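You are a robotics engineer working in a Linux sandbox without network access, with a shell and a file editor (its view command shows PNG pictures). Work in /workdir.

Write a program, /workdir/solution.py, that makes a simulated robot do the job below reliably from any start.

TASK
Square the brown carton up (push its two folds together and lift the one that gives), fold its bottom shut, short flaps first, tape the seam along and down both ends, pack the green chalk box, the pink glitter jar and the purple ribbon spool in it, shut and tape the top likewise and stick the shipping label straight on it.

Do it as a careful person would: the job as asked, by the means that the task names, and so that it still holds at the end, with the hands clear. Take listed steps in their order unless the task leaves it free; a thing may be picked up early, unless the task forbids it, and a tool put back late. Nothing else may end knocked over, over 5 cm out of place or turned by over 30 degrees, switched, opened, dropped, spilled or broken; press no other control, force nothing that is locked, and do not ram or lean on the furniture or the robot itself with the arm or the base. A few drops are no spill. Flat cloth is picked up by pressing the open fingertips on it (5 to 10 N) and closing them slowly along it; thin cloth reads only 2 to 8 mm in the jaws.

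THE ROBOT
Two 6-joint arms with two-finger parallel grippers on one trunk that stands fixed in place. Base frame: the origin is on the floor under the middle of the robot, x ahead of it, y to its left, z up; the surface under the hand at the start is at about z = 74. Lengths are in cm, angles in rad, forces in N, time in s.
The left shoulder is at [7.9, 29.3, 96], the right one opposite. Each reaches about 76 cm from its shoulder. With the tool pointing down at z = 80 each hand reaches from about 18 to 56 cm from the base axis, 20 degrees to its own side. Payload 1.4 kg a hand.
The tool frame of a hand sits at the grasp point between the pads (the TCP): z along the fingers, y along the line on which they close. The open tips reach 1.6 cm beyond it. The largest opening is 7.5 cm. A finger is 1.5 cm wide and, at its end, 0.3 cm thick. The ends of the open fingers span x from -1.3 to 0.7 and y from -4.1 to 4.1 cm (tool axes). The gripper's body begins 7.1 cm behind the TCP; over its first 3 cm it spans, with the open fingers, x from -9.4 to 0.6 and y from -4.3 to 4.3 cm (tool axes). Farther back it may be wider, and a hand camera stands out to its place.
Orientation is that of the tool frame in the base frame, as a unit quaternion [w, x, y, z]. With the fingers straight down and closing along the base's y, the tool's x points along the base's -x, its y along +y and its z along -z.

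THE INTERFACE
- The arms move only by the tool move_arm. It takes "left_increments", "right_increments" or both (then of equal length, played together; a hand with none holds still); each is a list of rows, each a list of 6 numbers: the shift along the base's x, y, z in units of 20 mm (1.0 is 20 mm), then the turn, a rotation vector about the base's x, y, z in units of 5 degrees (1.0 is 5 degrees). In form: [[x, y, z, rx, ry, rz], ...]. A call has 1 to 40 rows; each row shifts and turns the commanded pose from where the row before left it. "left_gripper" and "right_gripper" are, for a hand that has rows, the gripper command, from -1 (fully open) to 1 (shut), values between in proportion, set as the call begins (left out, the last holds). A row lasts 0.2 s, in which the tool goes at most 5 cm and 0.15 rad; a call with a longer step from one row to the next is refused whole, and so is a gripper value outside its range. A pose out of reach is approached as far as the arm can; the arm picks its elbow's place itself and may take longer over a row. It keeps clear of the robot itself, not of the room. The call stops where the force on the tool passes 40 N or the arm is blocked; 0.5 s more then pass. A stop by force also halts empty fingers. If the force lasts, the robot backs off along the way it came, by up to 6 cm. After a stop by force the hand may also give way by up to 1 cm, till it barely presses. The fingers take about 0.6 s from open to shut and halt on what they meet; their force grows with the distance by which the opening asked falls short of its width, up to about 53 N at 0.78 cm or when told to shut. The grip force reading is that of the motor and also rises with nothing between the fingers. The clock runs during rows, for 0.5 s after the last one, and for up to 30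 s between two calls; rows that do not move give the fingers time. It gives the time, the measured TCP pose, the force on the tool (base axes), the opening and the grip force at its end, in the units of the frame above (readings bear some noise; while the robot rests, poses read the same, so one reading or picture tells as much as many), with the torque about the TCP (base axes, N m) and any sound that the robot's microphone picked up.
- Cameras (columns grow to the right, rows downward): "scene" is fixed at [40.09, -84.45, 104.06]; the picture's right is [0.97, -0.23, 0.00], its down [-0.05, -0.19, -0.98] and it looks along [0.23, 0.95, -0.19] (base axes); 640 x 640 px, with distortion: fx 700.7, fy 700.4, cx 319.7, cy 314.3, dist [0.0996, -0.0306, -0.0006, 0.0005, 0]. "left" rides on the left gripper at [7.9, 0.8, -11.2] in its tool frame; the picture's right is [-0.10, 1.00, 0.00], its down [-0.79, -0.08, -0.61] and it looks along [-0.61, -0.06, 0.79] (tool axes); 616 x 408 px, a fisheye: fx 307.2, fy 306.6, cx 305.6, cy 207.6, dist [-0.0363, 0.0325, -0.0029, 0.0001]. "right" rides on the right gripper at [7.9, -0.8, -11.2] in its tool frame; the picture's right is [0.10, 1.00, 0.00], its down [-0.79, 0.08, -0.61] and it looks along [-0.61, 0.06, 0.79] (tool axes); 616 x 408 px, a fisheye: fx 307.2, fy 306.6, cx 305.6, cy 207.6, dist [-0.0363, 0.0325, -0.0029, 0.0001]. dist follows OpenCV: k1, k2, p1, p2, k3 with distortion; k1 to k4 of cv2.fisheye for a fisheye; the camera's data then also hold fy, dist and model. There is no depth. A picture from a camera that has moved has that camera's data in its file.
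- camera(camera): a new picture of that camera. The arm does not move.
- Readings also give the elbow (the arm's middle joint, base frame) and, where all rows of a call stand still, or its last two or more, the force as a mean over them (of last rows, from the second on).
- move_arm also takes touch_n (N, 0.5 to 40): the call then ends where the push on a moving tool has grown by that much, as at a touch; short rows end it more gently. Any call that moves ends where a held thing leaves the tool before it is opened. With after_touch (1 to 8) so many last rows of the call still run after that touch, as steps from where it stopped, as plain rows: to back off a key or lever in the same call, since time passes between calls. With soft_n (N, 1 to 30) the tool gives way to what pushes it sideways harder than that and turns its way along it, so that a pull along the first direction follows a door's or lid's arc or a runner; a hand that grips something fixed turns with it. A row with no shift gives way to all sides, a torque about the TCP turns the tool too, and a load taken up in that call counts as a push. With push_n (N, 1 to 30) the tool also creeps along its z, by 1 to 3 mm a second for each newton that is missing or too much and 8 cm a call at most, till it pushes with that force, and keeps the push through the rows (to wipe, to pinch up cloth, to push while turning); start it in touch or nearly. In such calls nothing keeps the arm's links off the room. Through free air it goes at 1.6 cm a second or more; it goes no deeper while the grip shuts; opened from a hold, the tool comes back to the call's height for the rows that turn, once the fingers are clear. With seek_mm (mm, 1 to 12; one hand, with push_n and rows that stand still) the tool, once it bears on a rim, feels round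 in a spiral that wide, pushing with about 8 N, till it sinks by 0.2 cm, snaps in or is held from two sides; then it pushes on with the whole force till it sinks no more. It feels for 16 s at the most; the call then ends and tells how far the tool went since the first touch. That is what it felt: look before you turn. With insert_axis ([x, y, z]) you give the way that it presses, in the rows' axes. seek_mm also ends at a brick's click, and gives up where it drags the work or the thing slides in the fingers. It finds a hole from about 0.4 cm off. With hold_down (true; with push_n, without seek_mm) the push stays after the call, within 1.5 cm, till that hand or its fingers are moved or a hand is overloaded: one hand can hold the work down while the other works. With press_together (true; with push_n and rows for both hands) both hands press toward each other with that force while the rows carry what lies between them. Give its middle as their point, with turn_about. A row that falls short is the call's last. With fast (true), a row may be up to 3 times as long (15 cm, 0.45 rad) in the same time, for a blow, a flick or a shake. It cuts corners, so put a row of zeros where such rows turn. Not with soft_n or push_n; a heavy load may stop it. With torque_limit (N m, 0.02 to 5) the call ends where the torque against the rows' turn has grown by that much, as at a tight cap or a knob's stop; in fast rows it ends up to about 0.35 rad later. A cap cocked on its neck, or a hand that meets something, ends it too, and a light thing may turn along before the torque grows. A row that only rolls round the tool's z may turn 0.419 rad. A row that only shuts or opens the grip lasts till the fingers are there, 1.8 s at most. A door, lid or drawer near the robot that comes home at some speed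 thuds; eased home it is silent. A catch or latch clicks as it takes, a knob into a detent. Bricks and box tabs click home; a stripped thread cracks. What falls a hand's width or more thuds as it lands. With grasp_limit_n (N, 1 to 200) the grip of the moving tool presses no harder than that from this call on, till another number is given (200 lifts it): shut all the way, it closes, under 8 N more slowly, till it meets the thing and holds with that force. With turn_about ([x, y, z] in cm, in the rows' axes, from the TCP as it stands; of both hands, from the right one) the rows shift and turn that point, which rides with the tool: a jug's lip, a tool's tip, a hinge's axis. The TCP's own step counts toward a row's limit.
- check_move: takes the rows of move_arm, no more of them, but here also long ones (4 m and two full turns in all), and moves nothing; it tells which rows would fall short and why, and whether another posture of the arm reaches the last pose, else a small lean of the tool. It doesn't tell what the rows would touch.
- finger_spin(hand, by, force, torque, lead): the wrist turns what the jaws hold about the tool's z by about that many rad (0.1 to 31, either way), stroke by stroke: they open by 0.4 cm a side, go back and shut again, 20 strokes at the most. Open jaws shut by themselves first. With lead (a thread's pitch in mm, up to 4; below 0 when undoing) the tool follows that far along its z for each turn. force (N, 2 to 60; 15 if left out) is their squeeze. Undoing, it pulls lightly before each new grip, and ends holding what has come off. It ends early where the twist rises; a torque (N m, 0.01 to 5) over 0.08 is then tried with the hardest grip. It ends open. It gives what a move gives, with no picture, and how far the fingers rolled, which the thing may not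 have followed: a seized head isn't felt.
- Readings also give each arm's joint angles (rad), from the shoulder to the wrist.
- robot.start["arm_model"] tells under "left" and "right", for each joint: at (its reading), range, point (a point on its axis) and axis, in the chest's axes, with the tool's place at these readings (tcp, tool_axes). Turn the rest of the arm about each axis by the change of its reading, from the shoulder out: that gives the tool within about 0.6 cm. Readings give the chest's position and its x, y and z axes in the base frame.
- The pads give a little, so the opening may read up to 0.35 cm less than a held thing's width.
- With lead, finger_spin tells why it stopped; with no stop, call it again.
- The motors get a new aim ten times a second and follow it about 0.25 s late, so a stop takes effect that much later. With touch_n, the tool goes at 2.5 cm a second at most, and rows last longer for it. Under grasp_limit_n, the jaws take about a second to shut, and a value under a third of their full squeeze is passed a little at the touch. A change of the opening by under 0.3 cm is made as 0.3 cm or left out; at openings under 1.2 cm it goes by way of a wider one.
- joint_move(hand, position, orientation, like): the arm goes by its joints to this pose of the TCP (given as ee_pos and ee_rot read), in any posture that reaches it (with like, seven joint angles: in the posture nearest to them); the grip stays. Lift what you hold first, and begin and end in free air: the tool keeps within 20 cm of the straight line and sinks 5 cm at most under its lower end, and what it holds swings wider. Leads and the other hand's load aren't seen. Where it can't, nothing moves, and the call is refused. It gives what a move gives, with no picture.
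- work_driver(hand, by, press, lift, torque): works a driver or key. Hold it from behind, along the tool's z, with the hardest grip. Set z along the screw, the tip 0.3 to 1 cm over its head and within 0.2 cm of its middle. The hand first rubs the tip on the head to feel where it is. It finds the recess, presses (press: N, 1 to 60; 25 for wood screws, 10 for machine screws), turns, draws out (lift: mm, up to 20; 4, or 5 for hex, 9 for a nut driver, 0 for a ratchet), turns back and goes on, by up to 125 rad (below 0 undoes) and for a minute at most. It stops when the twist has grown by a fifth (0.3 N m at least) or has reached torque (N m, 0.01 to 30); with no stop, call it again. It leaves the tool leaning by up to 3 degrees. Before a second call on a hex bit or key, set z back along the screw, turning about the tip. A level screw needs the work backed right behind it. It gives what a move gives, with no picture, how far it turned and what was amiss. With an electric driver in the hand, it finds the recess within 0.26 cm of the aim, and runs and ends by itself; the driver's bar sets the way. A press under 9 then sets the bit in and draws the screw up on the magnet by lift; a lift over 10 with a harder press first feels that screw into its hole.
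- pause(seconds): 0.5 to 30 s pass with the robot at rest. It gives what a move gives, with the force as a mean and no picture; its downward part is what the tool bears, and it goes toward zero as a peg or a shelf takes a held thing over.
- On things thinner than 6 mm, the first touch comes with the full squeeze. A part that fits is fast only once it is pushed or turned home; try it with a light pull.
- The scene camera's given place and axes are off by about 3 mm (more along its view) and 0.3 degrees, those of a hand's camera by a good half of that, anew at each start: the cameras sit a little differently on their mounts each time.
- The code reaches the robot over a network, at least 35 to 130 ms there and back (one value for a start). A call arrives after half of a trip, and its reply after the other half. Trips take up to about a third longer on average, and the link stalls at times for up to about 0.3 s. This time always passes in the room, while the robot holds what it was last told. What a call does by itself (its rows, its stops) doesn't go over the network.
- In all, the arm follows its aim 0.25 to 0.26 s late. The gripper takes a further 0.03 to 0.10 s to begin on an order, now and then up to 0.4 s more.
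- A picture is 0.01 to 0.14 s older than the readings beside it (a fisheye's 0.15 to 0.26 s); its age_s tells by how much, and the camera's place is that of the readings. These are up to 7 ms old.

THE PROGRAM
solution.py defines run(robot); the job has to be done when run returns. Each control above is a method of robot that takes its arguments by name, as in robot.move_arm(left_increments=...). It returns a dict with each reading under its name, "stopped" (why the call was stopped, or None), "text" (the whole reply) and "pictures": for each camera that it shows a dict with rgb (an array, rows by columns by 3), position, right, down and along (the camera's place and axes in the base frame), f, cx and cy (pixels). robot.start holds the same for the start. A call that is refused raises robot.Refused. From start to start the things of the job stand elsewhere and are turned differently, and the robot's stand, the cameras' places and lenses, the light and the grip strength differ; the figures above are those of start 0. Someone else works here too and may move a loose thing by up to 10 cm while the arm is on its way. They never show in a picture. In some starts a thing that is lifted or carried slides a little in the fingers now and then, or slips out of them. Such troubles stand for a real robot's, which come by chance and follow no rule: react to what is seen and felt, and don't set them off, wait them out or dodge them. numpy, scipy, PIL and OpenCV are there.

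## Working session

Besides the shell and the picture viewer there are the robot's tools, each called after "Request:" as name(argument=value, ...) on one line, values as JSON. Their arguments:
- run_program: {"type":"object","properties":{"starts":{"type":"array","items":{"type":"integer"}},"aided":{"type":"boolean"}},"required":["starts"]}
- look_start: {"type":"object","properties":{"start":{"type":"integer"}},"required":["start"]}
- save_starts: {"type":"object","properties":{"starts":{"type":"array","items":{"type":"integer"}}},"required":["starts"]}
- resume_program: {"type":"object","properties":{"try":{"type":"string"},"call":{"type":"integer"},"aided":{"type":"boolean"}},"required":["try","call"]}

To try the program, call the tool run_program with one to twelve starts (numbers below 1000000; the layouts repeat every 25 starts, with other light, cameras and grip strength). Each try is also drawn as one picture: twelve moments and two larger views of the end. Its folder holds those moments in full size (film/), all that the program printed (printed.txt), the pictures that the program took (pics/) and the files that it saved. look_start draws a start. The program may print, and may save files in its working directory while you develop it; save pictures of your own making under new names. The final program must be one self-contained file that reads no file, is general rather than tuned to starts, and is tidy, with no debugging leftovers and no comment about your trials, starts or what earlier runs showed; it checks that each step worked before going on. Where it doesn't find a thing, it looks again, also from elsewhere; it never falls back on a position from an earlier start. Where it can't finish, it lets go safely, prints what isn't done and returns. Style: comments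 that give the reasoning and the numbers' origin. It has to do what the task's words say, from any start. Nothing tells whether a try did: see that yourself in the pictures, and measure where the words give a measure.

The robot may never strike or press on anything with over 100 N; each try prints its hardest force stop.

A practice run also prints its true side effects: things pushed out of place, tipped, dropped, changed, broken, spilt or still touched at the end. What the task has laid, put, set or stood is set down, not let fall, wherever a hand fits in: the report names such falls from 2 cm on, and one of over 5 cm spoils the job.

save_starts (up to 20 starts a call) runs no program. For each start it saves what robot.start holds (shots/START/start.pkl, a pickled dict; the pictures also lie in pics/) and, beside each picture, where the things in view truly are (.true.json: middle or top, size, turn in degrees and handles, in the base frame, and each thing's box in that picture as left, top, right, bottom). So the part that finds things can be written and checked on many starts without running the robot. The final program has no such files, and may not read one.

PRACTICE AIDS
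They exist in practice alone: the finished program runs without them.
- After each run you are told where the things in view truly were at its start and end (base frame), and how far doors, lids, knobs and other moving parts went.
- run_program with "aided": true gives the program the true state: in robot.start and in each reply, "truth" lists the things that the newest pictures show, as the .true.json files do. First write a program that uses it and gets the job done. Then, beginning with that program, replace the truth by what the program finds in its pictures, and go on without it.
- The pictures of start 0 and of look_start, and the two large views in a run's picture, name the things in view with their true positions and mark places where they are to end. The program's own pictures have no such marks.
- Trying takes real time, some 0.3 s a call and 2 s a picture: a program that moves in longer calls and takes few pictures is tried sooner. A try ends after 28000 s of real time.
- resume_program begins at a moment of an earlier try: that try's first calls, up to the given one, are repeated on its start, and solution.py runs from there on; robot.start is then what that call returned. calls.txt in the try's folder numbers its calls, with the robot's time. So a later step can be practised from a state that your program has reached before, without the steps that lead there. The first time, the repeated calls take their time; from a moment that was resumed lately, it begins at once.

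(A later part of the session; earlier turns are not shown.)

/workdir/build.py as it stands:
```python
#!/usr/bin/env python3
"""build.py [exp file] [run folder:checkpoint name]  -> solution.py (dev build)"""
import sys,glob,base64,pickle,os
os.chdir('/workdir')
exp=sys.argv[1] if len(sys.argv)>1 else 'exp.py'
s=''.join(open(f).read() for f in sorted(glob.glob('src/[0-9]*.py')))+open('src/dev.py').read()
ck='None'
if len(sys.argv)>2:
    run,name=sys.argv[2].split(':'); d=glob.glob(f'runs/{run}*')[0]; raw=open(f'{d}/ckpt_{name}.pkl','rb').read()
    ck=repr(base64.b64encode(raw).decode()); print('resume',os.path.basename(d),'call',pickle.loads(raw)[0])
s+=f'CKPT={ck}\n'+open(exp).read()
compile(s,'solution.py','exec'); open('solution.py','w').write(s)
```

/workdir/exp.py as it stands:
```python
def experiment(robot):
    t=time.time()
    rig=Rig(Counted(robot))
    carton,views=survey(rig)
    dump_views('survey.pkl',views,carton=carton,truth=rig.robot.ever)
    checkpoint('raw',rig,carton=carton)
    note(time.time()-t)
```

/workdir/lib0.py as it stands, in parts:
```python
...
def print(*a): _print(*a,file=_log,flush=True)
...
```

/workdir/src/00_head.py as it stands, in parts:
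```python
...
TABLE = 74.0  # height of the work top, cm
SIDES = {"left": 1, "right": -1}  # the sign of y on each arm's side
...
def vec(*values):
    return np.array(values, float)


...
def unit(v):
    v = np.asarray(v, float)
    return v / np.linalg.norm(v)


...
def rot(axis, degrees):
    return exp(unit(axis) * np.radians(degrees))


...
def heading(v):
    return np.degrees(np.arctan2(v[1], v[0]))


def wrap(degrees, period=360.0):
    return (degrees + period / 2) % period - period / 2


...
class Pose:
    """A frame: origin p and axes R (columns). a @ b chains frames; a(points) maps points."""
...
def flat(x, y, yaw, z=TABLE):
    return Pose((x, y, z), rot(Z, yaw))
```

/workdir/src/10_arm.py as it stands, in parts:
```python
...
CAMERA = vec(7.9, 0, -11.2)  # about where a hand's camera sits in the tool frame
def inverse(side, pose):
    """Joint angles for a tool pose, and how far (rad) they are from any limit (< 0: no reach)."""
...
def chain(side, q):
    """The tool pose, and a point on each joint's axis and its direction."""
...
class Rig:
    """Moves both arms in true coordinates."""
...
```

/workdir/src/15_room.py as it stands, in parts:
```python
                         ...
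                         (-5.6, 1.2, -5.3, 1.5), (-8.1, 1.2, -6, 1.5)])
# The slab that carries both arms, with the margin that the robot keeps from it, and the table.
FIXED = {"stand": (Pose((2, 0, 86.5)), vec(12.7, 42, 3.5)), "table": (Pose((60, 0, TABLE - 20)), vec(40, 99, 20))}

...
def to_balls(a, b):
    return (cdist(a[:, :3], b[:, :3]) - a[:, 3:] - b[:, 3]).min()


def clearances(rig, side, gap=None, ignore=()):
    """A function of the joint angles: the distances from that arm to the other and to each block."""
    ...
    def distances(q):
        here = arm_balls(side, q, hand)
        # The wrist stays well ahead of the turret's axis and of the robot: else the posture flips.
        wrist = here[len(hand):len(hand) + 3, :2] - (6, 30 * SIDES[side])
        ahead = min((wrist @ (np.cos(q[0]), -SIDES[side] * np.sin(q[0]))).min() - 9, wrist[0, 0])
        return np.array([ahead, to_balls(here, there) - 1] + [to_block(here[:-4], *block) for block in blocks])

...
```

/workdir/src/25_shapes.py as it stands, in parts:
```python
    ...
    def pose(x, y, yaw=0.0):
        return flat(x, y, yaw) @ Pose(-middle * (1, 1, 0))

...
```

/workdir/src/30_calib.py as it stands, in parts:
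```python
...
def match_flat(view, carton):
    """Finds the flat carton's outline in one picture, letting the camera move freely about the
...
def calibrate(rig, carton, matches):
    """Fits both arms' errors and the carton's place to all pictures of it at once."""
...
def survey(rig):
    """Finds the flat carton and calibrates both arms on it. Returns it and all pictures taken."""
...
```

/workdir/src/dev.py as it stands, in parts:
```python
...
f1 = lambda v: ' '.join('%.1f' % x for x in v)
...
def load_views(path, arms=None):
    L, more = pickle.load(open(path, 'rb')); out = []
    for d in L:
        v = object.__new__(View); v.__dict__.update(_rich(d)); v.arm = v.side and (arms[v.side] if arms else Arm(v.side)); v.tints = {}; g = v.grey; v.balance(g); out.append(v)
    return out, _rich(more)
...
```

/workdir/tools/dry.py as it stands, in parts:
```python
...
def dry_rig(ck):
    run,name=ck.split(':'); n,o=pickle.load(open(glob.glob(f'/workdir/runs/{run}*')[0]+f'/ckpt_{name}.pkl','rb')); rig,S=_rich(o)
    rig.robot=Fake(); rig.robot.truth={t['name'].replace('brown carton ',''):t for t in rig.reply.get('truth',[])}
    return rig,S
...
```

Request:
run_program(starts=[0,1,6,11,16,18,19,24], aided=true)

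```text
start 0: the program ran to its end; ended at 20 s after 13 calls; force stops 0; side effects: none; picture: runs/066_start0/film.png
truly, at the start (base frame, cm): brown carton middle [55.9, -9.8, 74.2], turned -179.0 degrees; green chalk box middle [38.4, 12.1, 75.2], turned -21.0 degrees; brown carton inside top [55.8, -5.4, 81.3], turned -179.0 degrees; pink glitter jar middle [42.3, 25.2, 75.8], turned -174.0 degrees; purple ribbon spool middle [49.7, 12.1, 75.4], turned 71.0 degrees; shipping label middle [58.8, 17.5, 81.5], turned -90.0 degrees; brown carton right wall middle [38.9, -10.3, 74.4], turned to 2.0 degrees (shut 90.0, open 0.0); brown carton back wall middle [41.9, -10.2, 75.1], turned to 178.0 degrees (shut 90.0, open 0.0); brown carton right top flap middle [39.1, -18.5, 74.4], turned to -0.0 degrees (shut 90.0, open 0.0); brown carton right bottom flap middle [38.7, -2.0, 74.4], turned to -0.0 degrees (shut 90.0, open 0.0); brown carton back top flap middle [42.1, -18.8, 75.1], turned to 0.0 degrees (shut 90.0, open 0.0); brown carton back bottom flap middle [41.7, -1.6, 75.1], turned to 0.0 degrees (shut 90.0, open 0.0); label feeder middle [62.1, 17.5, 77.7], turned -90.0 degrees; brown carton front top flap middle [56.1, -18.5, 74.2], turned to 0.0 degrees (shut 90.0, open 0.0); brown carton front bottom flap middle [55.7, -1.2, 74.2], turned to 0.0 degrees (shut 90.0, open 0.0); brown carton left wall middle [58.9, -9.8, 74.8], turned to 2.0 degrees (shut 90.0, open 0.0)
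truly, at the end (base frame, cm): brown carton middle [55.9, -9.8, 74.2], turned -179.0 degrees; green chalk box middle [38.4, 12.1, 75.2], turned -21.0 degrees; brown carton inside top [55.8, -5.4, 81.3], turned -179.0 degrees; pink glitter jar middle [42.3, 25.2, 75.8], turned -174.0 degrees; purple ribbon spool middle [49.7, 12.1, 75.4], turned 71.0 degrees; shipping label middle [58.8, 17.5, 81.5], turned -90.0 degrees; brown carton right top flap middle [39.1, -18.5, 74.4], turned to -0.0 degrees (shut 90.0, open 0.0); brown carton back top flap middle [42.1, -18.8, 75.1], turned to 0.0 degrees (shut 90.0, open 0.0); brown carton right wall middle [38.9, -10.3, 74.4], turned to 2.0 degrees (shut 90.0, open 0.0); brown carton back wall middle [41.9, -10.2, 75.1], turned to 178.0 degrees (shut 90.0, open 0.0); brown carton back bottom flap middle [41.7, -1.6, 75.1], turned to 0.0 degrees (shut 90.0, open 0.0); brown carton front top flap middle [56.1, -18.5, 74.2], turned to 0.0 degrees (shut 90.0, open 0.0); brown carton left top flap middle [59.1, -18.0, 74.8], turned to 0.0 degrees (shut 90.0, open 0.0); brown carton left wall middle [58.9, -9.8, 74.8], turned to 2.0 degrees (shut 90.0, open 0.0); brown carton front bottom flap middle [55.7, -1.2, 74.2], turned to 0.0 degrees (shut 90.0, open 0.0); blue tape gun middle [51.9, -50.1, 76.9], turned 10.0 degrees
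truly, parts that move: brown carton right wall turns from 90 (shut) to 0 (open) degrees: 2 at the start, 2 to 2 on the way, 2 at the end; brown carton back wall turns from 90 (shut) to 0 (open) degrees: 178 at the start, 178 to 178 on the way, 178 at the end; brown carton right top flap turns from 90 (shut) to 0 (open) degrees: -0 at the start, -0 to -0 on the way, -0 at the end; brown carton right bottom flap turns from 90 (shut) to 0 (open) degrees: -0 at the start, -0 to -0 on the way, -0 at the end; brown carton back top flap turns from 90 (shut) to 0 (open) degrees: 0 at the start, 0 to 0 on the way, 0 at the end; brown carton back bottom flap turns from 90 (shut) to 0 (open) degrees: 0 at the start, 0 to 0 on the way, 0 at the end; brown carton front top flap turns from 90 (shut) to 0 (open) degrees: 0 at the start, 0 to 0 on the way, 0 at the end; brown carton front bottom flap turns from 90 (shut) to 0 (open) degrees: 0 at the start, 0 to 0 on the way, 0 at the end

start 1: the program ran to its end; ended at 76 s after 39 calls; force stops 0; side effects: none; picture: runs/066_start1/film.png
truly, at the start (base frame, cm): brown carton middle [47.9, -21.1, 74.2], turned 11.0 degrees; green chalk box middle [39.3, -4.0, 75.2], turned 11.0 degrees; brown carton inside top [48.8, -25.5, 81.3], turned 11.0 degrees; pink glitter jar middle [45.7, 5.6, 75.8], turned -141.0 degrees; purple ribbon spool middle [58.4, 2.0, 75.4], turned 102.0 degrees; shipping label middle [65.2, 20.3, 81.5], turned -55.0 degrees; brown carton left wall middle [45.0, -21.7, 74.8], turned to 2.0 degrees (shut 90.0, open 0.0); brown carton left top flap middle [43.4, -13.6, 74.8], turned to 0.0 degrees (shut 90.0, open 0.0); brown carton left bottom flap middle [46.5, -29.8,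 74.8], turned to 0.0 degrees (shut 90.0, open 0.0); brown carton front top flap middle [46.3, -12.6, 74.2], turned to 0.0 degrees (shut 90.0, open 0.0); brown carton front bottom flap middle [49.6, -29.6, 74.2], turned to 0.0 degrees (shut 90.0, open 0.0); brown carton back wall middle [61.7, -18.5, 75.1], turned to 178.0 degrees (shut 90.0, open 0.0); brown carton back top flap middle [60.1, -10.0, 75.1], turned to 0.0 degrees (shut 90.0, open 0.0); blue tape gun middle [57.7, -40.3, 76.9], turned 12.0 degrees; brown carton back bottom flap middle [63.3, -27.0, 75.1], turned to 0.0 degrees (shut 90.0, open 0.0); brown carton right top flap middle [63.1, -9.8, 74.4], turned to -0.0 degrees (shut 90.0, open 0.0)
truly, at the end (base frame, cm): brown carton middle [47.9, -21.1, 74.2], turned 11.0 degrees; green chalk box middle [39.3, -4.0, 75.2], turned 11.0 degrees; brown carton inside top [48.8, -25.5, 81.3], turned 11.0 degrees; pink glitter jar middle [45.7, 5.6, 75.8], turned -141.0 degrees; purple ribbon spool middle [58.4, 2.0, 75.4], turned 102.0 degrees; shipping label middle [65.2, 20.3, 81.5], turned -55.0 degrees; brown carton left bottom flap middle [46.5, -29.8, 74.8], turned to 0.0 degrees (shut 90.0, open 0.0); brown carton front bottom flap middle [49.6, -29.6, 74.2], turned to 0.0 degrees (shut 90.0, open 0.0); blue tape gun middle [57.7, -40.3, 76.9], turned 12.0 degrees; brown carton left wall middle [45.0, -21.7, 74.8], turned to 2.0 degrees (shut 90.0, open 0.0)
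truly, parts that move: brown carton left wall turns from 90 (shut) to 0 (open) degrees: 2 at the start, 2 to 2 on the way, 2 at the end; brown carton left top flap turns from 90 (shut) to 0 (open) degrees: 0 at the start, 0 to 0 on the way, 0 at the end; brown carton left bottom flap turns from 90 (shut) to 0 (open) degrees: 0 at the start, 0 to 0 on the way, 0 at the end; brown carton front top flap turns from 90 (shut) to 0 (open) degrees: 0 at the start, 0 to 0 on the way, 0 at the end; brown carton front bottom flap turns from 90 (shut) to 0 (open) degrees: 0 at the start, 0 to 0 on the way, 0 at the end; brown carton back wall turns from 90 (shut) to 0 (open) degrees: 178 at the start, 178 to 178 on the way, 178 at the end; brown carton back top flap turns from 90 (shut) to 0 (open) degrees: 0 at the start, 0 to 0 on the way, 0 at the end; brown carton back bottom flap turns from 90 (shut) to 0 (open) degrees: 0 at the start, 0 to 0 on the way, 0 at the end

start 6: the program ran to its end; ended at 72 s after 39 calls; force stops 0; side effects: none; picture: runs/066_start6/film.png
truly, at the start (base frame, cm): brown carton middle [46.2, -15.0, 74.2], turned -60.0 degrees; green chalk box middle [31.3, 0.6, 75.2], turned -85.0 degrees; brown carton inside top [42.4, -17.3, 81.3], turned -60.0 degrees; pink glitter jar middle [44.8, 2.6, 75.8], turned -121.0 degrees; purple ribbon spool middle [38.6, 14.2, 75.4], turned -69.0 degrees; shipping label middle [48.5, 21.2, 81.5], turned -107.0 degrees; brown carton left bottom flap middle [37.6, -16.6, 74.8], turned to 0.0 degrees (shut 90.0, open 0.0); brown carton front bottom flap middle [38.8, -19.4, 74.2], turned to 0.0 degrees (shut 90.0, open 0.0); brown carton back bottom flap middle [45.9, -31.4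, 75.1], turned to 0.0 degrees (shut 90.0, open 0.0); brown carton left wall middle [44.7, -12.4, 74.8], turned to 2.0 degrees (shut 90.0, open 0.0); brown carton right bottom flap middle [47.8, -33.8, 74.4], turned to -0.0 degrees (shut 90.0, open 0.0); brown carton back wall middle [53.3, -27.1, 75.1], turned to 178.0 degrees (shut 90.0, open 0.0); label feeder middle [51.7, 20.2, 77.7], turned -107.0 degrees; brown carton right wall middle [54.9, -29.7, 74.4], turned to 2.0 degrees (shut 90.0, open 0.0); brown carton left top flap middle [51.8, -8.2, 74.8], turned to 0.0 degrees (shut 90.0, open 0.0); brown carton front top flap middle [53.7, -10.6, 74.2], turned to 0.0 degrees (shut 90.0, open 0.0)
truly, at the end (base frame, cm): green chalk box middle [31.3, 0.6, 75.2], turned -85.0 degrees; brown carton inside top [42.4, -17.3, 81.3], turned -60.0 degrees; pink glitter jar middle [44.8, 2.6, 75.8], turned -121.0 degrees; purple ribbon spool middle [38.6, 14.2, 75.4], turned -69.0 degrees; shipping label middle [48.5, 21.2, 81.5], turned -107.0 degrees; blue tape gun middle [49.1, -50.7, 76.9], turned 25.0 degrees; brown carton back bottom flap middle [45.9, -31.4, 75.1], turned to 0.0 degrees (shut 90.0, open 0.0); brown carton right bottom flap middle [47.8, -33.8, 74.4], turned to -0.0 degrees (shut 90.0, open 0.0); brown carton front bottom flap middle [38.8, -19.4, 74.2], turned to 0.0 degrees (shut 90.0, open 0.0); brown carton right wall middle [54.9, -29.7, 74.4], turned to 2.0 degrees (shut 90.0, open 0.0); brown carton back wall middle [53.3, -27.1, 75.1], turned to 178.0 degrees (shut 90.0, open 0.0); brown carton left bottom flap middle [37.6, -16.6, 74.8], turned to 0.0 degrees (shut 90.0, open 0.0)
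truly, parts that move: brown carton left bottom flap turns from 90 (shut) to 0 (open) degrees: 0 at the start, 0 to 0 on the way, 0 at the end; brown carton front bottom flap turns from 90 (shut) to 0 (open) degrees: 0 at the start, 0 to 0 on the way, 0 at the end; brown carton back bottom flap turns from 90 (shut) to 0 (open) degrees: 0 at the start, 0 to 0 on the way, 0 at the end; brown carton left wall turns from 90 (shut) to 0 (open) degrees: 2 at the start, 2 to 2 on the way, 2 at the end; brown carton right bottom flap turns from 90 (shut) to 0 (open) degrees: -0 at the start, -0 to -0 on the way, -0 at the end; brown carton back wall turns from 90 (shut) to 0 (open) degrees: 178 at the start, 178 to 178 on the way, 178 at the end; brown carton right wall turns from 90 (shut) to 0 (open) degrees: 2 at the start, 2 to 2 on the way, 2 at the end; brown carton left top flap turns from 90 (shut) to 0 (open) degrees: 0 at the start, 0 to 0 on the way, 0 at the end

start 11: the program ran to its end; ended at 76 s after 39 calls; force stops 0; side effects: none; picture: runs/066_start11/film.png
truly, at the start (base frame, cm): brown carton middle [51.3, -29.6, 74.2], turned -106.0 degrees; green chalk box middle [47.2, 1.6, 75.2], turned 97.0 degrees; brown carton inside top [47.0, -28.4, 81.3], turned -106.0 degrees; pink glitter jar middle [37.7, -6.1, 75.8], turned -144.0 degrees; purple ribbon spool middle [56.2, 16.0, 75.4], turned -109.0 degrees; shipping label middle [63.7, -2.5, 81.5], turned -122.0 degrees; brown carton back bottom flap middle [39.1, -40.6, 75.1], turned to 0.0 degrees (shut 90.0, open 0.0); brown carton front bottom flap middle [43.0, -27.2, 74.2], turned to 0.0 degrees (shut 90.0, open 0.0); brown carton left bottom flap middle [44.2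, -24.4, 74.8], turned to 0.0 degrees (shut 90.0, open 0.0); brown carton right bottom flap middle [38.7, -43.6, 74.4], turned to -0.0 degrees (shut 90.0, open 0.0); brown carton back wall middle [47.4, -43.0, 75.1], turned to 178.0 degrees (shut 90.0, open 0.0); brown carton left wall middle [52.2, -26.7, 74.8], turned to 2.0 degrees (shut 90.0, open 0.0); brown carton right wall middle [46.6, -45.9, 74.4], turned to 2.0 degrees (shut 90.0, open 0.0); brown carton back top flap middle [55.7, -45.4, 75.1], turned to 0.0 degrees (shut 90.0, open 0.0); brown carton left top flap middle [60.1, -29.0, 74.8], turned to 0.0 degrees (shut 90.0, open 0.0); brown carton front top flap middle [59.6, -32.0, 74.2], turned to 0.0 degrees (shut 90.0, open 0.0)
truly, at the end (base frame, cm): brown carton middle [51.3, -29.6, 74.2], turned -106.0 degrees; green chalk box middle [47.2, 1.6, 75.2], turned 97.0 degrees; brown carton inside top [47.0, -28.4, 81.3], turned -106.0 degrees; pink glitter jar middle [37.7, -6.1, 75.8], turned -144.0 degrees; purple ribbon spool middle [56.2, 16.0, 75.4], turned -109.0 degrees; shipping label middle [63.7, -2.5, 81.5], turned -122.0 degrees; brown carton right bottom flap middle [38.7, -43.6, 74.4], turned to -0.0 degrees (shut 90.0, open 0.0); brown carton back bottom flap middle [39.1, -40.6, 75.1], turned to 0.0 degrees (shut 90.0, open 0.0); brown carton right wall middle [46.6, -45.9, 74.4], turned to 2.0 degrees (shut 90.0, open 0.0); brown carton back wall middle [47.4, -43.0, 75.1], turned to 178.0 degrees (shut 90.0, open 0.0); brown carton right top flap middle [54.5, -48.2, 74.4], turned to -0.0 degrees (shut 90.0, open 0.0); brown carton back top flap middle [55.7, -45.4, 75.1], turned to 0.0 degrees (shut 90.0, open 0.0); brown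 carton front bottom flap middle [43.0, -27.2, 74.2], turned to 0.0 degrees (shut 90.0, open 0.0); brown carton left bottom flap middle [44.2, -24.4, 74.8], turned to 0.0 degrees (shut 90.0, open 0.0); brown carton left wall middle [52.2, -26.7, 74.8], turned to 2.0 degrees (shut 90.0, open 0.0); blue tape gun middle [61.3, -60.2, 76.9], turned 35.0 degrees
truly, parts that move: brown carton back bottom flap turns from 90 (shut) to 0 (open) degrees: 0 at the start, 0 to 0 on the way, 0 at the end; brown carton front bottom flap turns from 90 (shut) to 0 (open) degrees: 0 at the start, 0 to 0 on the way, 0 at the end; brown carton left bottom flap turns from 90 (shut) to 0 (open) degrees: 0 at the start, 0 to 0 on the way, 0 at the end; brown carton right bottom flap turns from 90 (shut) to 0 (open) degrees: -0 at the start, -0 to -0 on the way, -0 at the end; brown carton back wall turns from 90 (shut) to 0 (open) degrees: 178 at the start, 178 to 178 on the way, 178 at the end; brown carton left wall turns from 90 (shut) to 0 (open) degrees: 2 at the start, 2 to 2 on the way, 2 at the end; brown carton right wall turns from 90 (shut) to 0 (open) degrees: 2 at the start, 2 to 2 on the way, 2 at the end; brown carton back top flap turns from 90 (shut) to 0 (open) degrees: 0 at the start, 0 to 0 on the way, 0 at the end

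start 16: the program ran to its end; ended at 72 s after 39 calls; force stops 0; side effects: none; picture: runs/066_start16/film.png
truly, at the start (base frame, cm): brown carton middle [49.1, -18.8, 74.2], turned -25.0 degrees; green chalk box middle [47.6, 6.9, 75.2], turned 154.0 degrees; brown carton inside top [47.2, -22.9, 81.3], turned -25.0 degrees; pink glitter jar middle [42.6, 19.6, 75.8], turned 144.0 degrees; purple ribbon spool middle [60.7, -4.2, 75.4], turned 5.0 degrees; shipping label middle [57.7, 25.9, 81.5], turned -99.0 degrees; brown carton left bottom flap middle [42.9, -25.0, 74.8], turned to 0.0 degrees (shut 90.0, open 0.0); brown carton left wall middle [46.4, -17.5, 74.8], turned to 2.0 degrees (shut 90.0, open 0.0); brown carton front bottom flap middle [45.5, -26.6, 74.2], turned to 0.0 degrees (shut 90.0, open 0.0); brown carton left top flap middle [49.9, -10.1, 74.8], turned to 0.0 degrees (shut 90.0, open 0.0); brown carton front top flap middle [52.8, -11.0, 74.2], turned to 0.0 degrees (shut 90.0, open 0.0); brown carton back bottom flap middle [58.1, -32.6, 75.1], turned to 0.0 degrees (shut 90.0, open 0.0); brown carton back wall middle [61.8, -24.8, 75.1], turned to 178.0 degrees (shut 90.0, open 0.0); label feeder middle [60.9, 25.3, 77.7], turned -99.0 degrees; brown carton back top flap middle [65.5, -16.9, 75.1], turned to 0.0 degrees (shut 90.0, open 0.0)
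truly, at the end (base frame, cm): brown carton middle [49.1, -18.8, 74.2], turned -25.0 degrees; green chalk box middle [47.6, 6.9, 75.2], turned 154.0 degrees; brown carton inside top [47.2, -22.9, 81.3], turned -25.0 degrees; pink glitter jar middle [42.6, 19.6, 75.8], turned 144.0 degrees; purple ribbon spool middle [60.7, -4.2, 75.4], turned 5.0 degrees; shipping label middle [57.7, 25.9, 81.5], turned -99.0 degrees; blue tape gun middle [55.4, -53.8, 76.9], turned 21.0 degrees; brown carton left bottom flap middle [42.9, -25.0, 74.8], turned to 0.0 degrees (shut 90.0, open 0.0); brown carton front bottom flap middle [45.5, -26.6, 74.2], turned to 0.0 degrees (shut 90.0, open 0.0); brown carton back bottom flap middle [58.1, -32.6, 75.1], turned to 0.0 degrees (shut 90.0, open 0.0)
truly, parts that move: brown carton left bottom flap turns from 90 (shut) to 0 (open) degrees: 0 at the start, 0 to 0 on the way, 0 at the end; brown carton left wall turns from 90 (shut) to 0 (open) degrees: 2 at the start, 2 to 2 on the way, 2 at the end; brown carton front bottom flap turns from 90 (shut) to 0 (open) degrees: 0 at the start, 0 to 0 on the way, 0 at the end; brown carton left top flap turns from 90 (shut) to 0 (open) degrees: 0 at the start, 0 to 0 on the way, 0 at the end; brown carton front top flap turns from 90 (shut) to 0 (open) degrees: 0 at the start, 0 to 0 on the way, 0 at the end; brown carton back bottom flap turns from 90 (shut) to 0 (open) degrees: 0 at the start, 0 to 0 on the way, 0 at the end; brown carton back wall turns from 90 (shut) to 0 (open) degrees: 178 at the start, 178 to 178 on the way, 178 at the end; brown carton back top flap turns from 90 (shut) to 0 (open) degrees: 0 at the start, 0 to 0 on the way, 0 at the end

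start 18: the program ran to its end; ended at 76 s after 39 calls; force stops 0; side effects: none; picture: runs/066_start18/film.png
truly, at the start (base frame, cm): brown carton middle [50.0, -14.8, 74.2], turned -56.0 degrees; green chalk box middle [47.0, 19.1, 75.2], turned -120.0 degrees; brown carton inside top [46.3, -17.2, 81.3], turned -56.0 degrees; pink glitter jar middle [34.8, -3.1, 75.8], turned 104.0 degrees; purple ribbon spool middle [47.0, 3.3, 75.4], turned -156.0 degrees; shipping label middle [58.4, 5.6, 81.5], turned -64.0 degrees; brown carton left bottom flap middle [41.5, -16.8, 74.8], turned to 0.0 degrees (shut 90.0, open 0.0); brown carton front bottom flap middle [42.9, -19.6, 74.2], turned to 0.0 degrees (shut 90.0, open 0.0); brown carton left wall middle [48.4, -12.3, 74.8], turned to 2.0 degrees (shut 90.0, open 0.0); brown carton back bottom flap middle [50.7, -31.2, 75.1], turned to 0.0 degrees (shut 90.0, open 0.0); brown carton right bottom flap middle [52.7, -33.5, 74.4], turned to -0.0 degrees (shut 90.0, open 0.0); brown carton back wall middle [57.8, -26.4, 75.1], turned to 178.0 degrees (shut 90.0, open 0.0); brown carton left top flap middle [55.2, -7.7, 74.8], turned to 0.0 degrees (shut 90.0, open 0.0); brown carton front top flap middle [57.2, -9.9, 74.2], turned to 0.0 degrees (shut 90.0, open 0.0); brown carton right wall middle [59.5, -28.9, 74.4], turned to 2.0 degrees (shut 90.0, open 0.0); label feeder middle [61.4, 7.0, 77.7], turned -64.0 degrees
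truly, at the end (base frame, cm): brown carton middle [50.0, -14.8, 74.2], turned -56.0 degrees; green chalk box middle [47.0, 19.1, 75.2], turned -120.0 degrees; brown carton inside top [46.3, -17.2, 81.3], turned -56.0 degrees; pink glitter jar middle [34.8, -3.1, 75.8], turned 104.0 degrees; purple ribbon spool middle [47.0, 3.3, 75.4], turned -156.0 degrees; shipping label middle [58.4, 5.6, 81.5], turned -64.0 degrees; blue tape gun middle [56.3, -61.1, 76.9], turned 18.0 degrees; brown carton back bottom flap middle [50.7, -31.2, 75.1], turned to 0.0 degrees (shut 90.0, open 0.0); brown carton right bottom flap middle [52.7, -33.5, 74.4], turned to -0.0 degrees (shut 90.0, open 0.0); brown carton front bottom flap middle [42.9, -19.6, 74.2], turned to 0.0 degrees (shut 90.0, open 0.0)
truly, parts that move: brown carton left bottom flap turns from 90 (shut) to 0 (open) degrees: 0 at the start, 0 to 0 on the way, 0 at the end; brown carton front bottom flap turns from 90 (shut) to 0 (open) degrees: 0 at the start, 0 to 0 on the way, 0 at the end; brown carton left wall turns from 90 (shut) to 0 (open) degrees: 2 at the start, 2 to 2 on the way, 2 at the end; brown carton back bottom flap turns from 90 (shut) to 0 (open) degrees: 0 at the start, 0 to 0 on the way, 0 at the end; brown carton right bottom flap turns from 90 (shut) to 0 (open) degrees: -0 at the start, -0 to -0 on the way, -0 at the end; brown carton back wall turns from 90 (shut) to 0 (open) degrees: 178 at the start, 178 to 178 on the way, 178 at the end; brown carton left top flap turns from 90 (shut) to 0 (open) degrees: 0 at the start, 0 to 0 on the way, 0 at the end; brown carton front top flap turns from 90 (shut) to 0 (open) degrees: 0 at the start, 0 to 0 on the way, 0 at the end

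start 19: the program ran to its end; ended at 75 s after 39 calls; force stops 0; side effects: none; picture: runs/066_start19/film.png
truly, at the start (base frame, cm): brown carton middle [36.7, -6.5, 74.2], turned -87.0 degrees; green chalk box middle [42.1, 11.0, 75.2], turned -14.0 degrees; brown carton inside top [32.3, -6.7, 81.3], turned -87.0 degrees; pink glitter jar middle [35.6, 20.8, 75.8], turned -18.0 degrees; purple ribbon spool middle [32.4, 32.1, 75.4], turned 57.0 degrees; shipping label middle [55.8, 14.0, 81.5], turned -104.0 degrees; brown carton front bottom flap middle [28.1, -6.9, 74.2], turned to 0.0 degrees (shut 90.0, open 0.0); brown carton left bottom flap middle [28.4, -3.9, 74.8], turned to 0.0 degrees (shut 90.0, open 0.0); brown carton left wall middle [36.6, -3.5, 74.8], turned to 2.0 degrees (shut 90.0, open 0.0); brown carton back bottom flap middle [28.7, -20.9, 75.1], turned to 0.0 degrees (shut 90.0, open 0.0); brown carton back wall middle [37.4, -20.5, 75.1], turned to 178.0 degrees (shut 90.0, open 0.0); brown carton right bottom flap middle [29.3, -23.9, 74.4], turned to -0.0 degrees (shut 90.0, open 0.0); brown carton right wall middle [37.5, -23.5, 74.4], turned to 2.0 degrees (shut 90.0, open 0.0); brown carton left top flap middle [44.8, -3.2, 74.8], turned to 0.0 degrees (shut 90.0, open 0.0); brown carton front top flap middle [45.4, -6.1, 74.2], turned to 0.0 degrees (shut 90.0, open 0.0); brown carton back top flap middle [46.0, -20.1, 75.1], turned to 0.0 degrees (shut 90.0, open 0.0)
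truly, at the end (base frame, cm): brown carton middle [36.7, -6.5, 74.2], turned -87.0 degrees; green chalk box middle [42.1, 11.0, 75.2], turned -14.0 degrees; brown carton inside top [32.3, -6.7, 81.3], turned -87.0 degrees; pink glitter jar middle [35.6, 20.8, 75.8], turned -18.0 degrees; purple ribbon spool middle [32.4, 32.1, 75.4], turned 57.0 degrees; shipping label middle [55.8, 14.0, 81.5], turned -104.0 degrees; blue tape gun middle [46.4, -47.0, 76.9], turned 2.0 degrees; brown carton right bottom flap middle [29.3, -23.9, 74.4], turned to -0.0 degrees (shut 90.0, open 0.0); brown carton right wall middle [37.5, -23.5, 74.4], turned to 2.0 degrees (shut 90.0, open 0.0); brown carton back bottom flap middle [28.7, -20.9, 75.1], turned to 0.0 degrees (shut 90.0, open 0.0); brown carton back wall middle [37.4, -20.5, 75.1], turned to 178.0 degrees (shut 90.0, open 0.0); brown carton right top flap middle [45.7, -23.1, 74.4], turned to -0.0 degrees (shut 90.0, open 0.0)
truly, parts that move: brown carton front bottom flap turns from 90 (shut) to 0 (open) degrees: 0 at the start, 0 to 0 on the way, 0 at the end; brown carton left bottom flap turns from 90 (shut) to 0 (open) degrees: 0 at the start, 0 to 0 on the way, 0 at the end; brown carton left wall turns from 90 (shut) to 0 (open) degrees: 2 at the start, 2 to 2 on the way, 2 at the end; brown carton back bottom flap turns from 90 (shut) to 0 (open) degrees: 0 at the start, 0 to 0 on the way, 0 at the end; brown carton back wall turns from 90 (shut) to 0 (open) degrees: 178 at the start, 178 to 178 on the way, 178 at the end; brown carton right bottom flap turns from 90 (shut) to 0 (open) degrees: -0 at the start, -0 to -0 on the way, -0 at the end; brown carton right wall turns from 90 (shut) to 0 (open)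 degrees: 2 at the start, 2 to 2 on the way, 2 at the end; brown carton left top flap turns from 90 (shut) to 0 (open) degrees: 0 at the start, 0 to 0 on the way, 0 at the end

start 24: the program ran to its end; ended at 66 s after 39 calls; force stops 0; side effects: none; picture: runs/066_start24/film.png
truly, at the start (base frame, cm): brown carton middle [47.8, -32.9, 74.2], turned -116.0 degrees; green chalk box middle [38.0, 1.0, 75.2], turned -18.0 degrees; brown carton inside top [43.8, -31.0, 81.3], turned -116.0 degrees; pink glitter jar middle [53.7, -16.4, 75.8], turned 64.0 degrees; purple ribbon spool middle [35.6, 16.8, 75.4], turned -109.0 degrees; shipping label middle [50.0, 10.8, 81.5], turned -99.0 degrees; brown carton back bottom flap middle [34.0, -41.8, 75.1], turned to 0.0 degrees (shut 90.0, open 0.0); brown carton front bottom flap middle [40.0, -29.2, 74.2], turned to 0.0 degrees (shut 90.0, open 0.0); brown carton left bottom flap middle [41.7, -26.7, 74.8], turned to 0.0 degrees (shut 90.0, open 0.0); brown carton back wall middle [41.8, -45.6, 75.1], turned to 178.0 degrees (shut 90.0, open 0.0); brown carton left wall middle [49.1, -30.2, 74.8], turned to 2.0 degrees (shut 90.0, open 0.0); brown carton back top flap middle [49.6, -49.3, 75.1], turned to 0.0 degrees (shut 90.0, open 0.0); brown carton left top flap middle [56.6, -33.8, 74.8], turned to 0.0 degrees (shut 90.0, open 0.0); brown carton front top flap middle [55.6, -36.7, 74.2], turned to 0.0 degrees (shut 90.0, open 0.0); label feeder middle [53.2, 10.3, 77.7], turned -99.0 degrees
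truly, at the end (base frame, cm): brown carton middle [47.8, -32.9, 74.2], turned -116.0 degrees; green chalk box middle [38.0, 1.0, 75.2], turned -18.0 degrees; brown carton inside top [43.8, -31.0, 81.3], turned -116.0 degrees; pink glitter jar middle [53.7, -16.4, 75.8], turned 64.0 degrees; purple ribbon spool middle [35.6, 16.8, 75.4], turned -109.0 degrees; shipping label middle [50.0, 10.8, 81.5], turned -99.0 degrees; brown carton right bottom flap middle [33.1, -44.7, 74.4], turned to -0.0 degrees (shut 90.0, open 0.0); brown carton back bottom flap middle [34.0, -41.8, 75.1], turned to 0.0 degrees (shut 90.0, open 0.0); brown carton right wall middle [40.5, -48.3, 74.4], turned to 2.0 degrees (shut 90.0, open 0.0); brown carton back wall middle [41.8, -45.6, 75.1], turned to 178.0 degrees (shut 90.0, open 0.0); brown carton back top flap middle [49.6, -49.3, 75.1], turned to 0.0 degrees (shut 90.0, open 0.0); brown carton front bottom flap middle [40.0, -29.2, 74.2], turned to 0.0 degrees (shut 90.0, open 0.0); brown carton left bottom flap middle [41.7, -26.7, 74.8], turned to 0.0 degrees (shut 90.0, open 0.0); brown carton left wall middle [49.1, -30.2, 74.8], turned to 2.0 degrees (shut 90.0, open 0.0); brown carton front top flap middle [55.6, -36.7, 74.2], turned to 0.0 degrees (shut 90.0, open 0.0); brown carton left top flap middle [56.6, -33.8, 74.8], turned to 0.0 degrees (shut 90.0, open 0.0)
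truly, parts that move: brown carton back bottom flap turns from 90 (shut) to 0 (open) degrees: 0 at the start, 0 to 0 on the way, 0 at the end; brown carton front bottom flap turns from 90 (shut) to 0 (open) degrees: 0 at the start, 0 to 0 on the way, 0 at the end; brown carton left bottom flap turns from 90 (shut) to 0 (open) degrees: 0 at the start, 0 to 0 on the way, 0 at the end; brown carton back wall turns from 90 (shut) to 0 (open) degrees: 178 at the start, 178 to 178 on the way, 178 at the end; brown carton left wall turns from 90 (shut) to 0 (open) degrees: 2 at the start, 2 to 2 on the way, 2 at the end; brown carton back top flap turns from 90 (shut) to 0 (open) degrees: 0 at the start, 0 to 0 on the way, 0 at the end; brown carton left top flap turns from 90 (shut) to 0 (open) degrees: 0 at the start, 0 to 0 on the way, 0 at the end; brown carton front top flap turns from 90 (shut) to 0 (open) degrees: 0 at the start, 0 to 0 on the way, 0 at the end
```

```bash
cd /workdir; ls -d runs/* | tail -8; for d in $(ls -d runs/* | tail -8); do cat $d/log.txt | tr '\n' ' '; echo; done
```

```text
runs/066_start0
runs/066_start1
runs/066_start11
runs/066_start16
runs/066_start18
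runs/066_start19
runs/066_start24
runs/066_start6
  STOP 13 row 12 (row 12: the arm would meet the robot's body; short by 0.2 cm and 0.052 rad) TROUBLE row 12 (row 12: the arm would meet the robot's body; short by 0.2 cm and 0.052 rad) 
CKPT raw 39 76.2 55.38 
CKPT raw 39 75.5 53.51 
CKPT raw 39 71.5 53.48 
CKPT raw 39 76.0 53.68 
CKPT raw 39 74.8 53.29 
CKPT raw 39 66.2 50.11 
CKPT raw 39 72.1 54.5 
```

```bash
cd /workdir
cat > /tmp/d.py <<'E'
exec(open('/workdir/tools/dry.py').read())
class R2(StartRobot):
    n=0;truth={}
_t=travel
def travel(rig,side,pose,**k):
    q=inverse(side,pose)[0]; print(side,f1(pose.p),q,'hub',f1(chain(side,q)[1][4]),'wrist',f1(chain(side,q)[1][3]),'cam',f1(pose(CAMERA)),clearances(rig,side)(q)); return _t(rig,side,pose,**k)
rig=Rig(R2(0)); c,V=survey(rig)
E
python3 /tmp/d.py | head -7; tail -3 runs/066_start0/calls.txt | cut -c1-300
```

```text
right 48.2 -27.5 92.7 [-0.05  0.61  1.23  1.32  1.05 -1.63] hub 48.2 -32.1 109.3 wrist 48.4 -32.1 116.7 cam 48.2 -40.0 98.4 [33.21 52.92 24.85 17.15  9.15  8.39]
right 42.2 -9.1 90.0 [ 0.79  0.38  1.88  0.67  2.03 -1.86] hub 31.4 -4.2 102.4 wrist 30.2 -5.3 109.7 cam 43.0 -10.9 103.5 [25.35 34.04 14.81 13.8   5.8  17.79]
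right 33.9 -29.9 96.8 [-0.11 -0.51  2.4   0.7   1.13 -1.79] hub 24.0 -32.1 110.7 wrist 20.2 -31.6 117.0 cam 30.5 -41.4 103.6 [ 5.25 52.45 12.8  19.17 11.17 24.85]
right 25.1 -20.1 95.6 [ 1.15 -0.63  2.62  0.66  2.3  -0.77] hub 12.0 -16.6 106.3 wrist 10.6 -19.8 112.8 cam 17.6 -28.5 103.6 [ 2.21 38.69  4.06 17.48  9.48 34.09]
right 33.9 -34.3 92.3 [-0.79  0.44  2.26  0.96  0.41  1.16] hub 24.0 -48.2 94.0 wrist 26.5 -50.8 100.5 cam 30.5 -41.4 103.6 [16.62 55.59  7.9  10.76  2.76 24.85]
right 30.3 -14.0 91.3 [ 0.42 -0.47  2.69  0.18  1.55  1.34] hub 22.7 -22.5 104.2 wrist 18.1 -24.5 109.6 cam 19.1 -10.9 98.4 [ 4.26 36.45  7.63 13.42  5.42 27.51]
right 27.8 -0.4 97.7 [1.07 0.21 1.62 1.2  2.11 1.83] hub 22.1 -0.6 113.9 wrist 21.7 -1.3 121.3 cam 17.6 6.7 103.6 [16.05 18.99 11.56 21.26 13.26 29.37]
11 16.9 s move_arm
12 17.0 s camera
13 20.1 s move_arm
```

```bash
cd /workdir; python3 - <<'E'
s=open('src/15_room.py').read()
s=s.replace('''# The slab that carries both arms, with the margin that the robot keeps from it, and the table.
FIXED = {"stand": (Pose((2, 0, 86.5)), vec(12.7, 42, 3.5)), "table": (Pose((60, 0, TABLE - 20)), vec(40, 99, 20))}''',
'''# The slab that carries both arms, with the margin that the robot keeps from it, their turrets and the table.
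FIXED = {"stand": (Pose((2, 0, 86.5)), vec(12.7, 42, 3.5)), "table": (Pose((60, 0, TABLE - 20)), vec(40, 99, 20)),
         **{side + " turret": (Pose((7, 30 * g, 95)), vec(7, 7, 7)) for side, g in SIDES.items()}}''')
s=s.replace('''        return np.array([ahead, to_balls(here, there) - 1] + [''','''        arms = min(to_balls(here, there), to_balls(here[:len(hand)], here[-4:])) - 1
        return np.array([ahead, arms] + [''')
open('src/15_room.py','w').write(s)
E
cat > /tmp/e.py <<'E'
exec(open('/workdir/tools/dry.py').read())
import time
for k in (1,6,11,16,18,19,24):
    rig,S=dry_rig(f'066_start{k}/:raw'); V,M=load_views(f'/workdir/runs/066_start{k}/survey.pkl',rig.arms)
    t=M['truth']['back wall']; u = unit(vec(*t['centre'][:2], 0) - vec(*t['pivot'][:2], 0)); tr=flat(*(vec(*t['pivot']) + 17 * u)[:2], heading(u))
    c=M['carton']; t0=time.time(); ms={}
    for turn in (0,180):
        cc=c@Pose(R=rot(Z,turn)); ms[turn]=[match_flat(v,cc) for v in V]
        print(k,turn,'%.0f'%wrap(heading(cc.R[:,0])-heading(u)),[len(m[0]) if m else 0 for m in ms[turn]])
    turn=max(ms,key=lambda t:sum(len(m[0]) for m in ms[t] if m)); t1=time.time()
    c,miss=calibrate(rig,c@Pose(R=rot(Z,turn)),[(v,m) for v,m in zip(V,ms[turn]) if m])
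    print('   ',f1(c.p-tr.p),'%.1f'%wrap(heading(c.R[:,0])-heading(u)),'miss %.2f'%miss,'t %.1f %.1f'%(t1-t0,time.time()-t1))
E
python3 /tmp/e.py
```

```text
Traceback (most recent call last):
  File "/tmp/e.py", line 4, in <module>
    rig,S=dry_rig(f'066_start{k}/:raw'); V,M=load_views(f'/workdir/runs/066_start{k}/survey.pkl',rig.arms)
          ~~~~~~~^^^^^^^^^^^^^^^^^^^^^^
  File "<string>", line 26, in dry_rig
NotADirectoryError: [Errno 20] Not a directory: '/workdir/runs/066_start1/log.txt/ckpt_raw.pkl'
```

```bash
cd /workdir; sed -i "s|glob.glob(f'/workdir/runs/{run}\*')\[0\]|sorted(glob.glob(f'/workdir/runs/{run}*'),key=len)[0]|" tools/dry.py; sed -i "s|d=glob.glob(f'runs/{run}\*')\[0\]|d=sorted(glob.glob(f'runs/{run}*'),key=len)[0]|" build.py; sed -i "s|066_start{k}/:raw|066_start{k}:raw|" /tmp/e.py; python3 /tmp/e.py
```

```text
1 0 178 [107, 0, 102, 131, 96, 112, 115, 107, 104, 109, 130, 116, 121, 124, 120, 123, 96, 140, 93, 100]
1 180 -2 [121, 91, 142, 187, 151, 177, 170, 177, 188, 175, 173, 160, 181, 169, 166, 166, 129, 192, 151, 139]
    -1.2 -0.3 0.0 -0.5 miss 0.53 t 2.6 0.9
6 0 -0 [112, 146, 194, 183, 164, 124, 173, 0, 142, 156, 185, 171, 156, 185, 149, 163, 176, 169, 190, 195]
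6 180 180 [118, 120, 106, 144, 107, 0, 125, 0, 95, 92, 144, 109, 117, 110, 116, 101, 108, 119, 121, 106]
    -0.5 -0.0 0.0 0.9 miss 0.50 t 3.0 1.1
11 0 2 [0, 156, 174, 159, 123, 177, 143, 166, 103, 179, 134, 150, 189, 173, 157, 177, 164, 154, 174, 176]
11 180 -178 [0, 123, 144, 146, 0, 124, 98, 153, 0, 122, 0, 116, 117, 120, 124, 133, 120, 125, 103, 142]
    -1.1 0.7 0.0 0.2 miss 0.42 t 2.0 0.6
16 0 -179 [157, 109, 130, 121, 0, 107, 108, 110, 141, 98, 107, 130, 117, 107, 120, 0, 113, 137, 128, 129]
16 180 1 [150, 133, 147, 197, 142, 176, 159, 159, 191, 145, 170, 158, 169, 143, 161, 130, 176, 161, 166, 146]
    -1.0 1.1 0.0 0.6 miss 0.54 t 2.8 0.9
18 0 3 [96, 133, 186, 176, 122, 198, 150, 0, 187, 160, 155, 173, 168, 153, 175, 176, 172, 185, 145, 189]
18 180 -177 [0, 96, 138, 139, 0, 131, 106, 94, 136, 109, 122, 117, 139, 118, 103, 123, 91, 108, 110, 139]
    -0.5 0.6 0.0 0.9 miss 0.51 t 2.9 0.8
19 0 1 [163, 156, 163, 140, 132, 144, 147, 172, 146, 161, 124, 180, 174, 143, 184, 141, 167, 141, 172, 163]
19 180 -179 [114, 121, 147, 116, 110, 0, 94, 124, 0, 105, 91, 112, 127, 93, 108, 94, 97, 103, 124, 148]
    -0.5 0.4 0.0 1.5 miss 0.49 t 3.0 1.4
24 0 -3 [0, 146, 178, 142, 131, 161, 193, 176, 119, 165, 0, 185, 143, 172, 161, 180, 102, 164, 148, 177]
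24 180 177 [0, 138, 137, 100, 0, 124, 139, 124, 0, 136, 0, 142, 106, 125, 129, 129, 105, 112, 93, 137]
    -0.5 0.2 0.0 -0.1 miss 0.51 t 2.1 0.6
```

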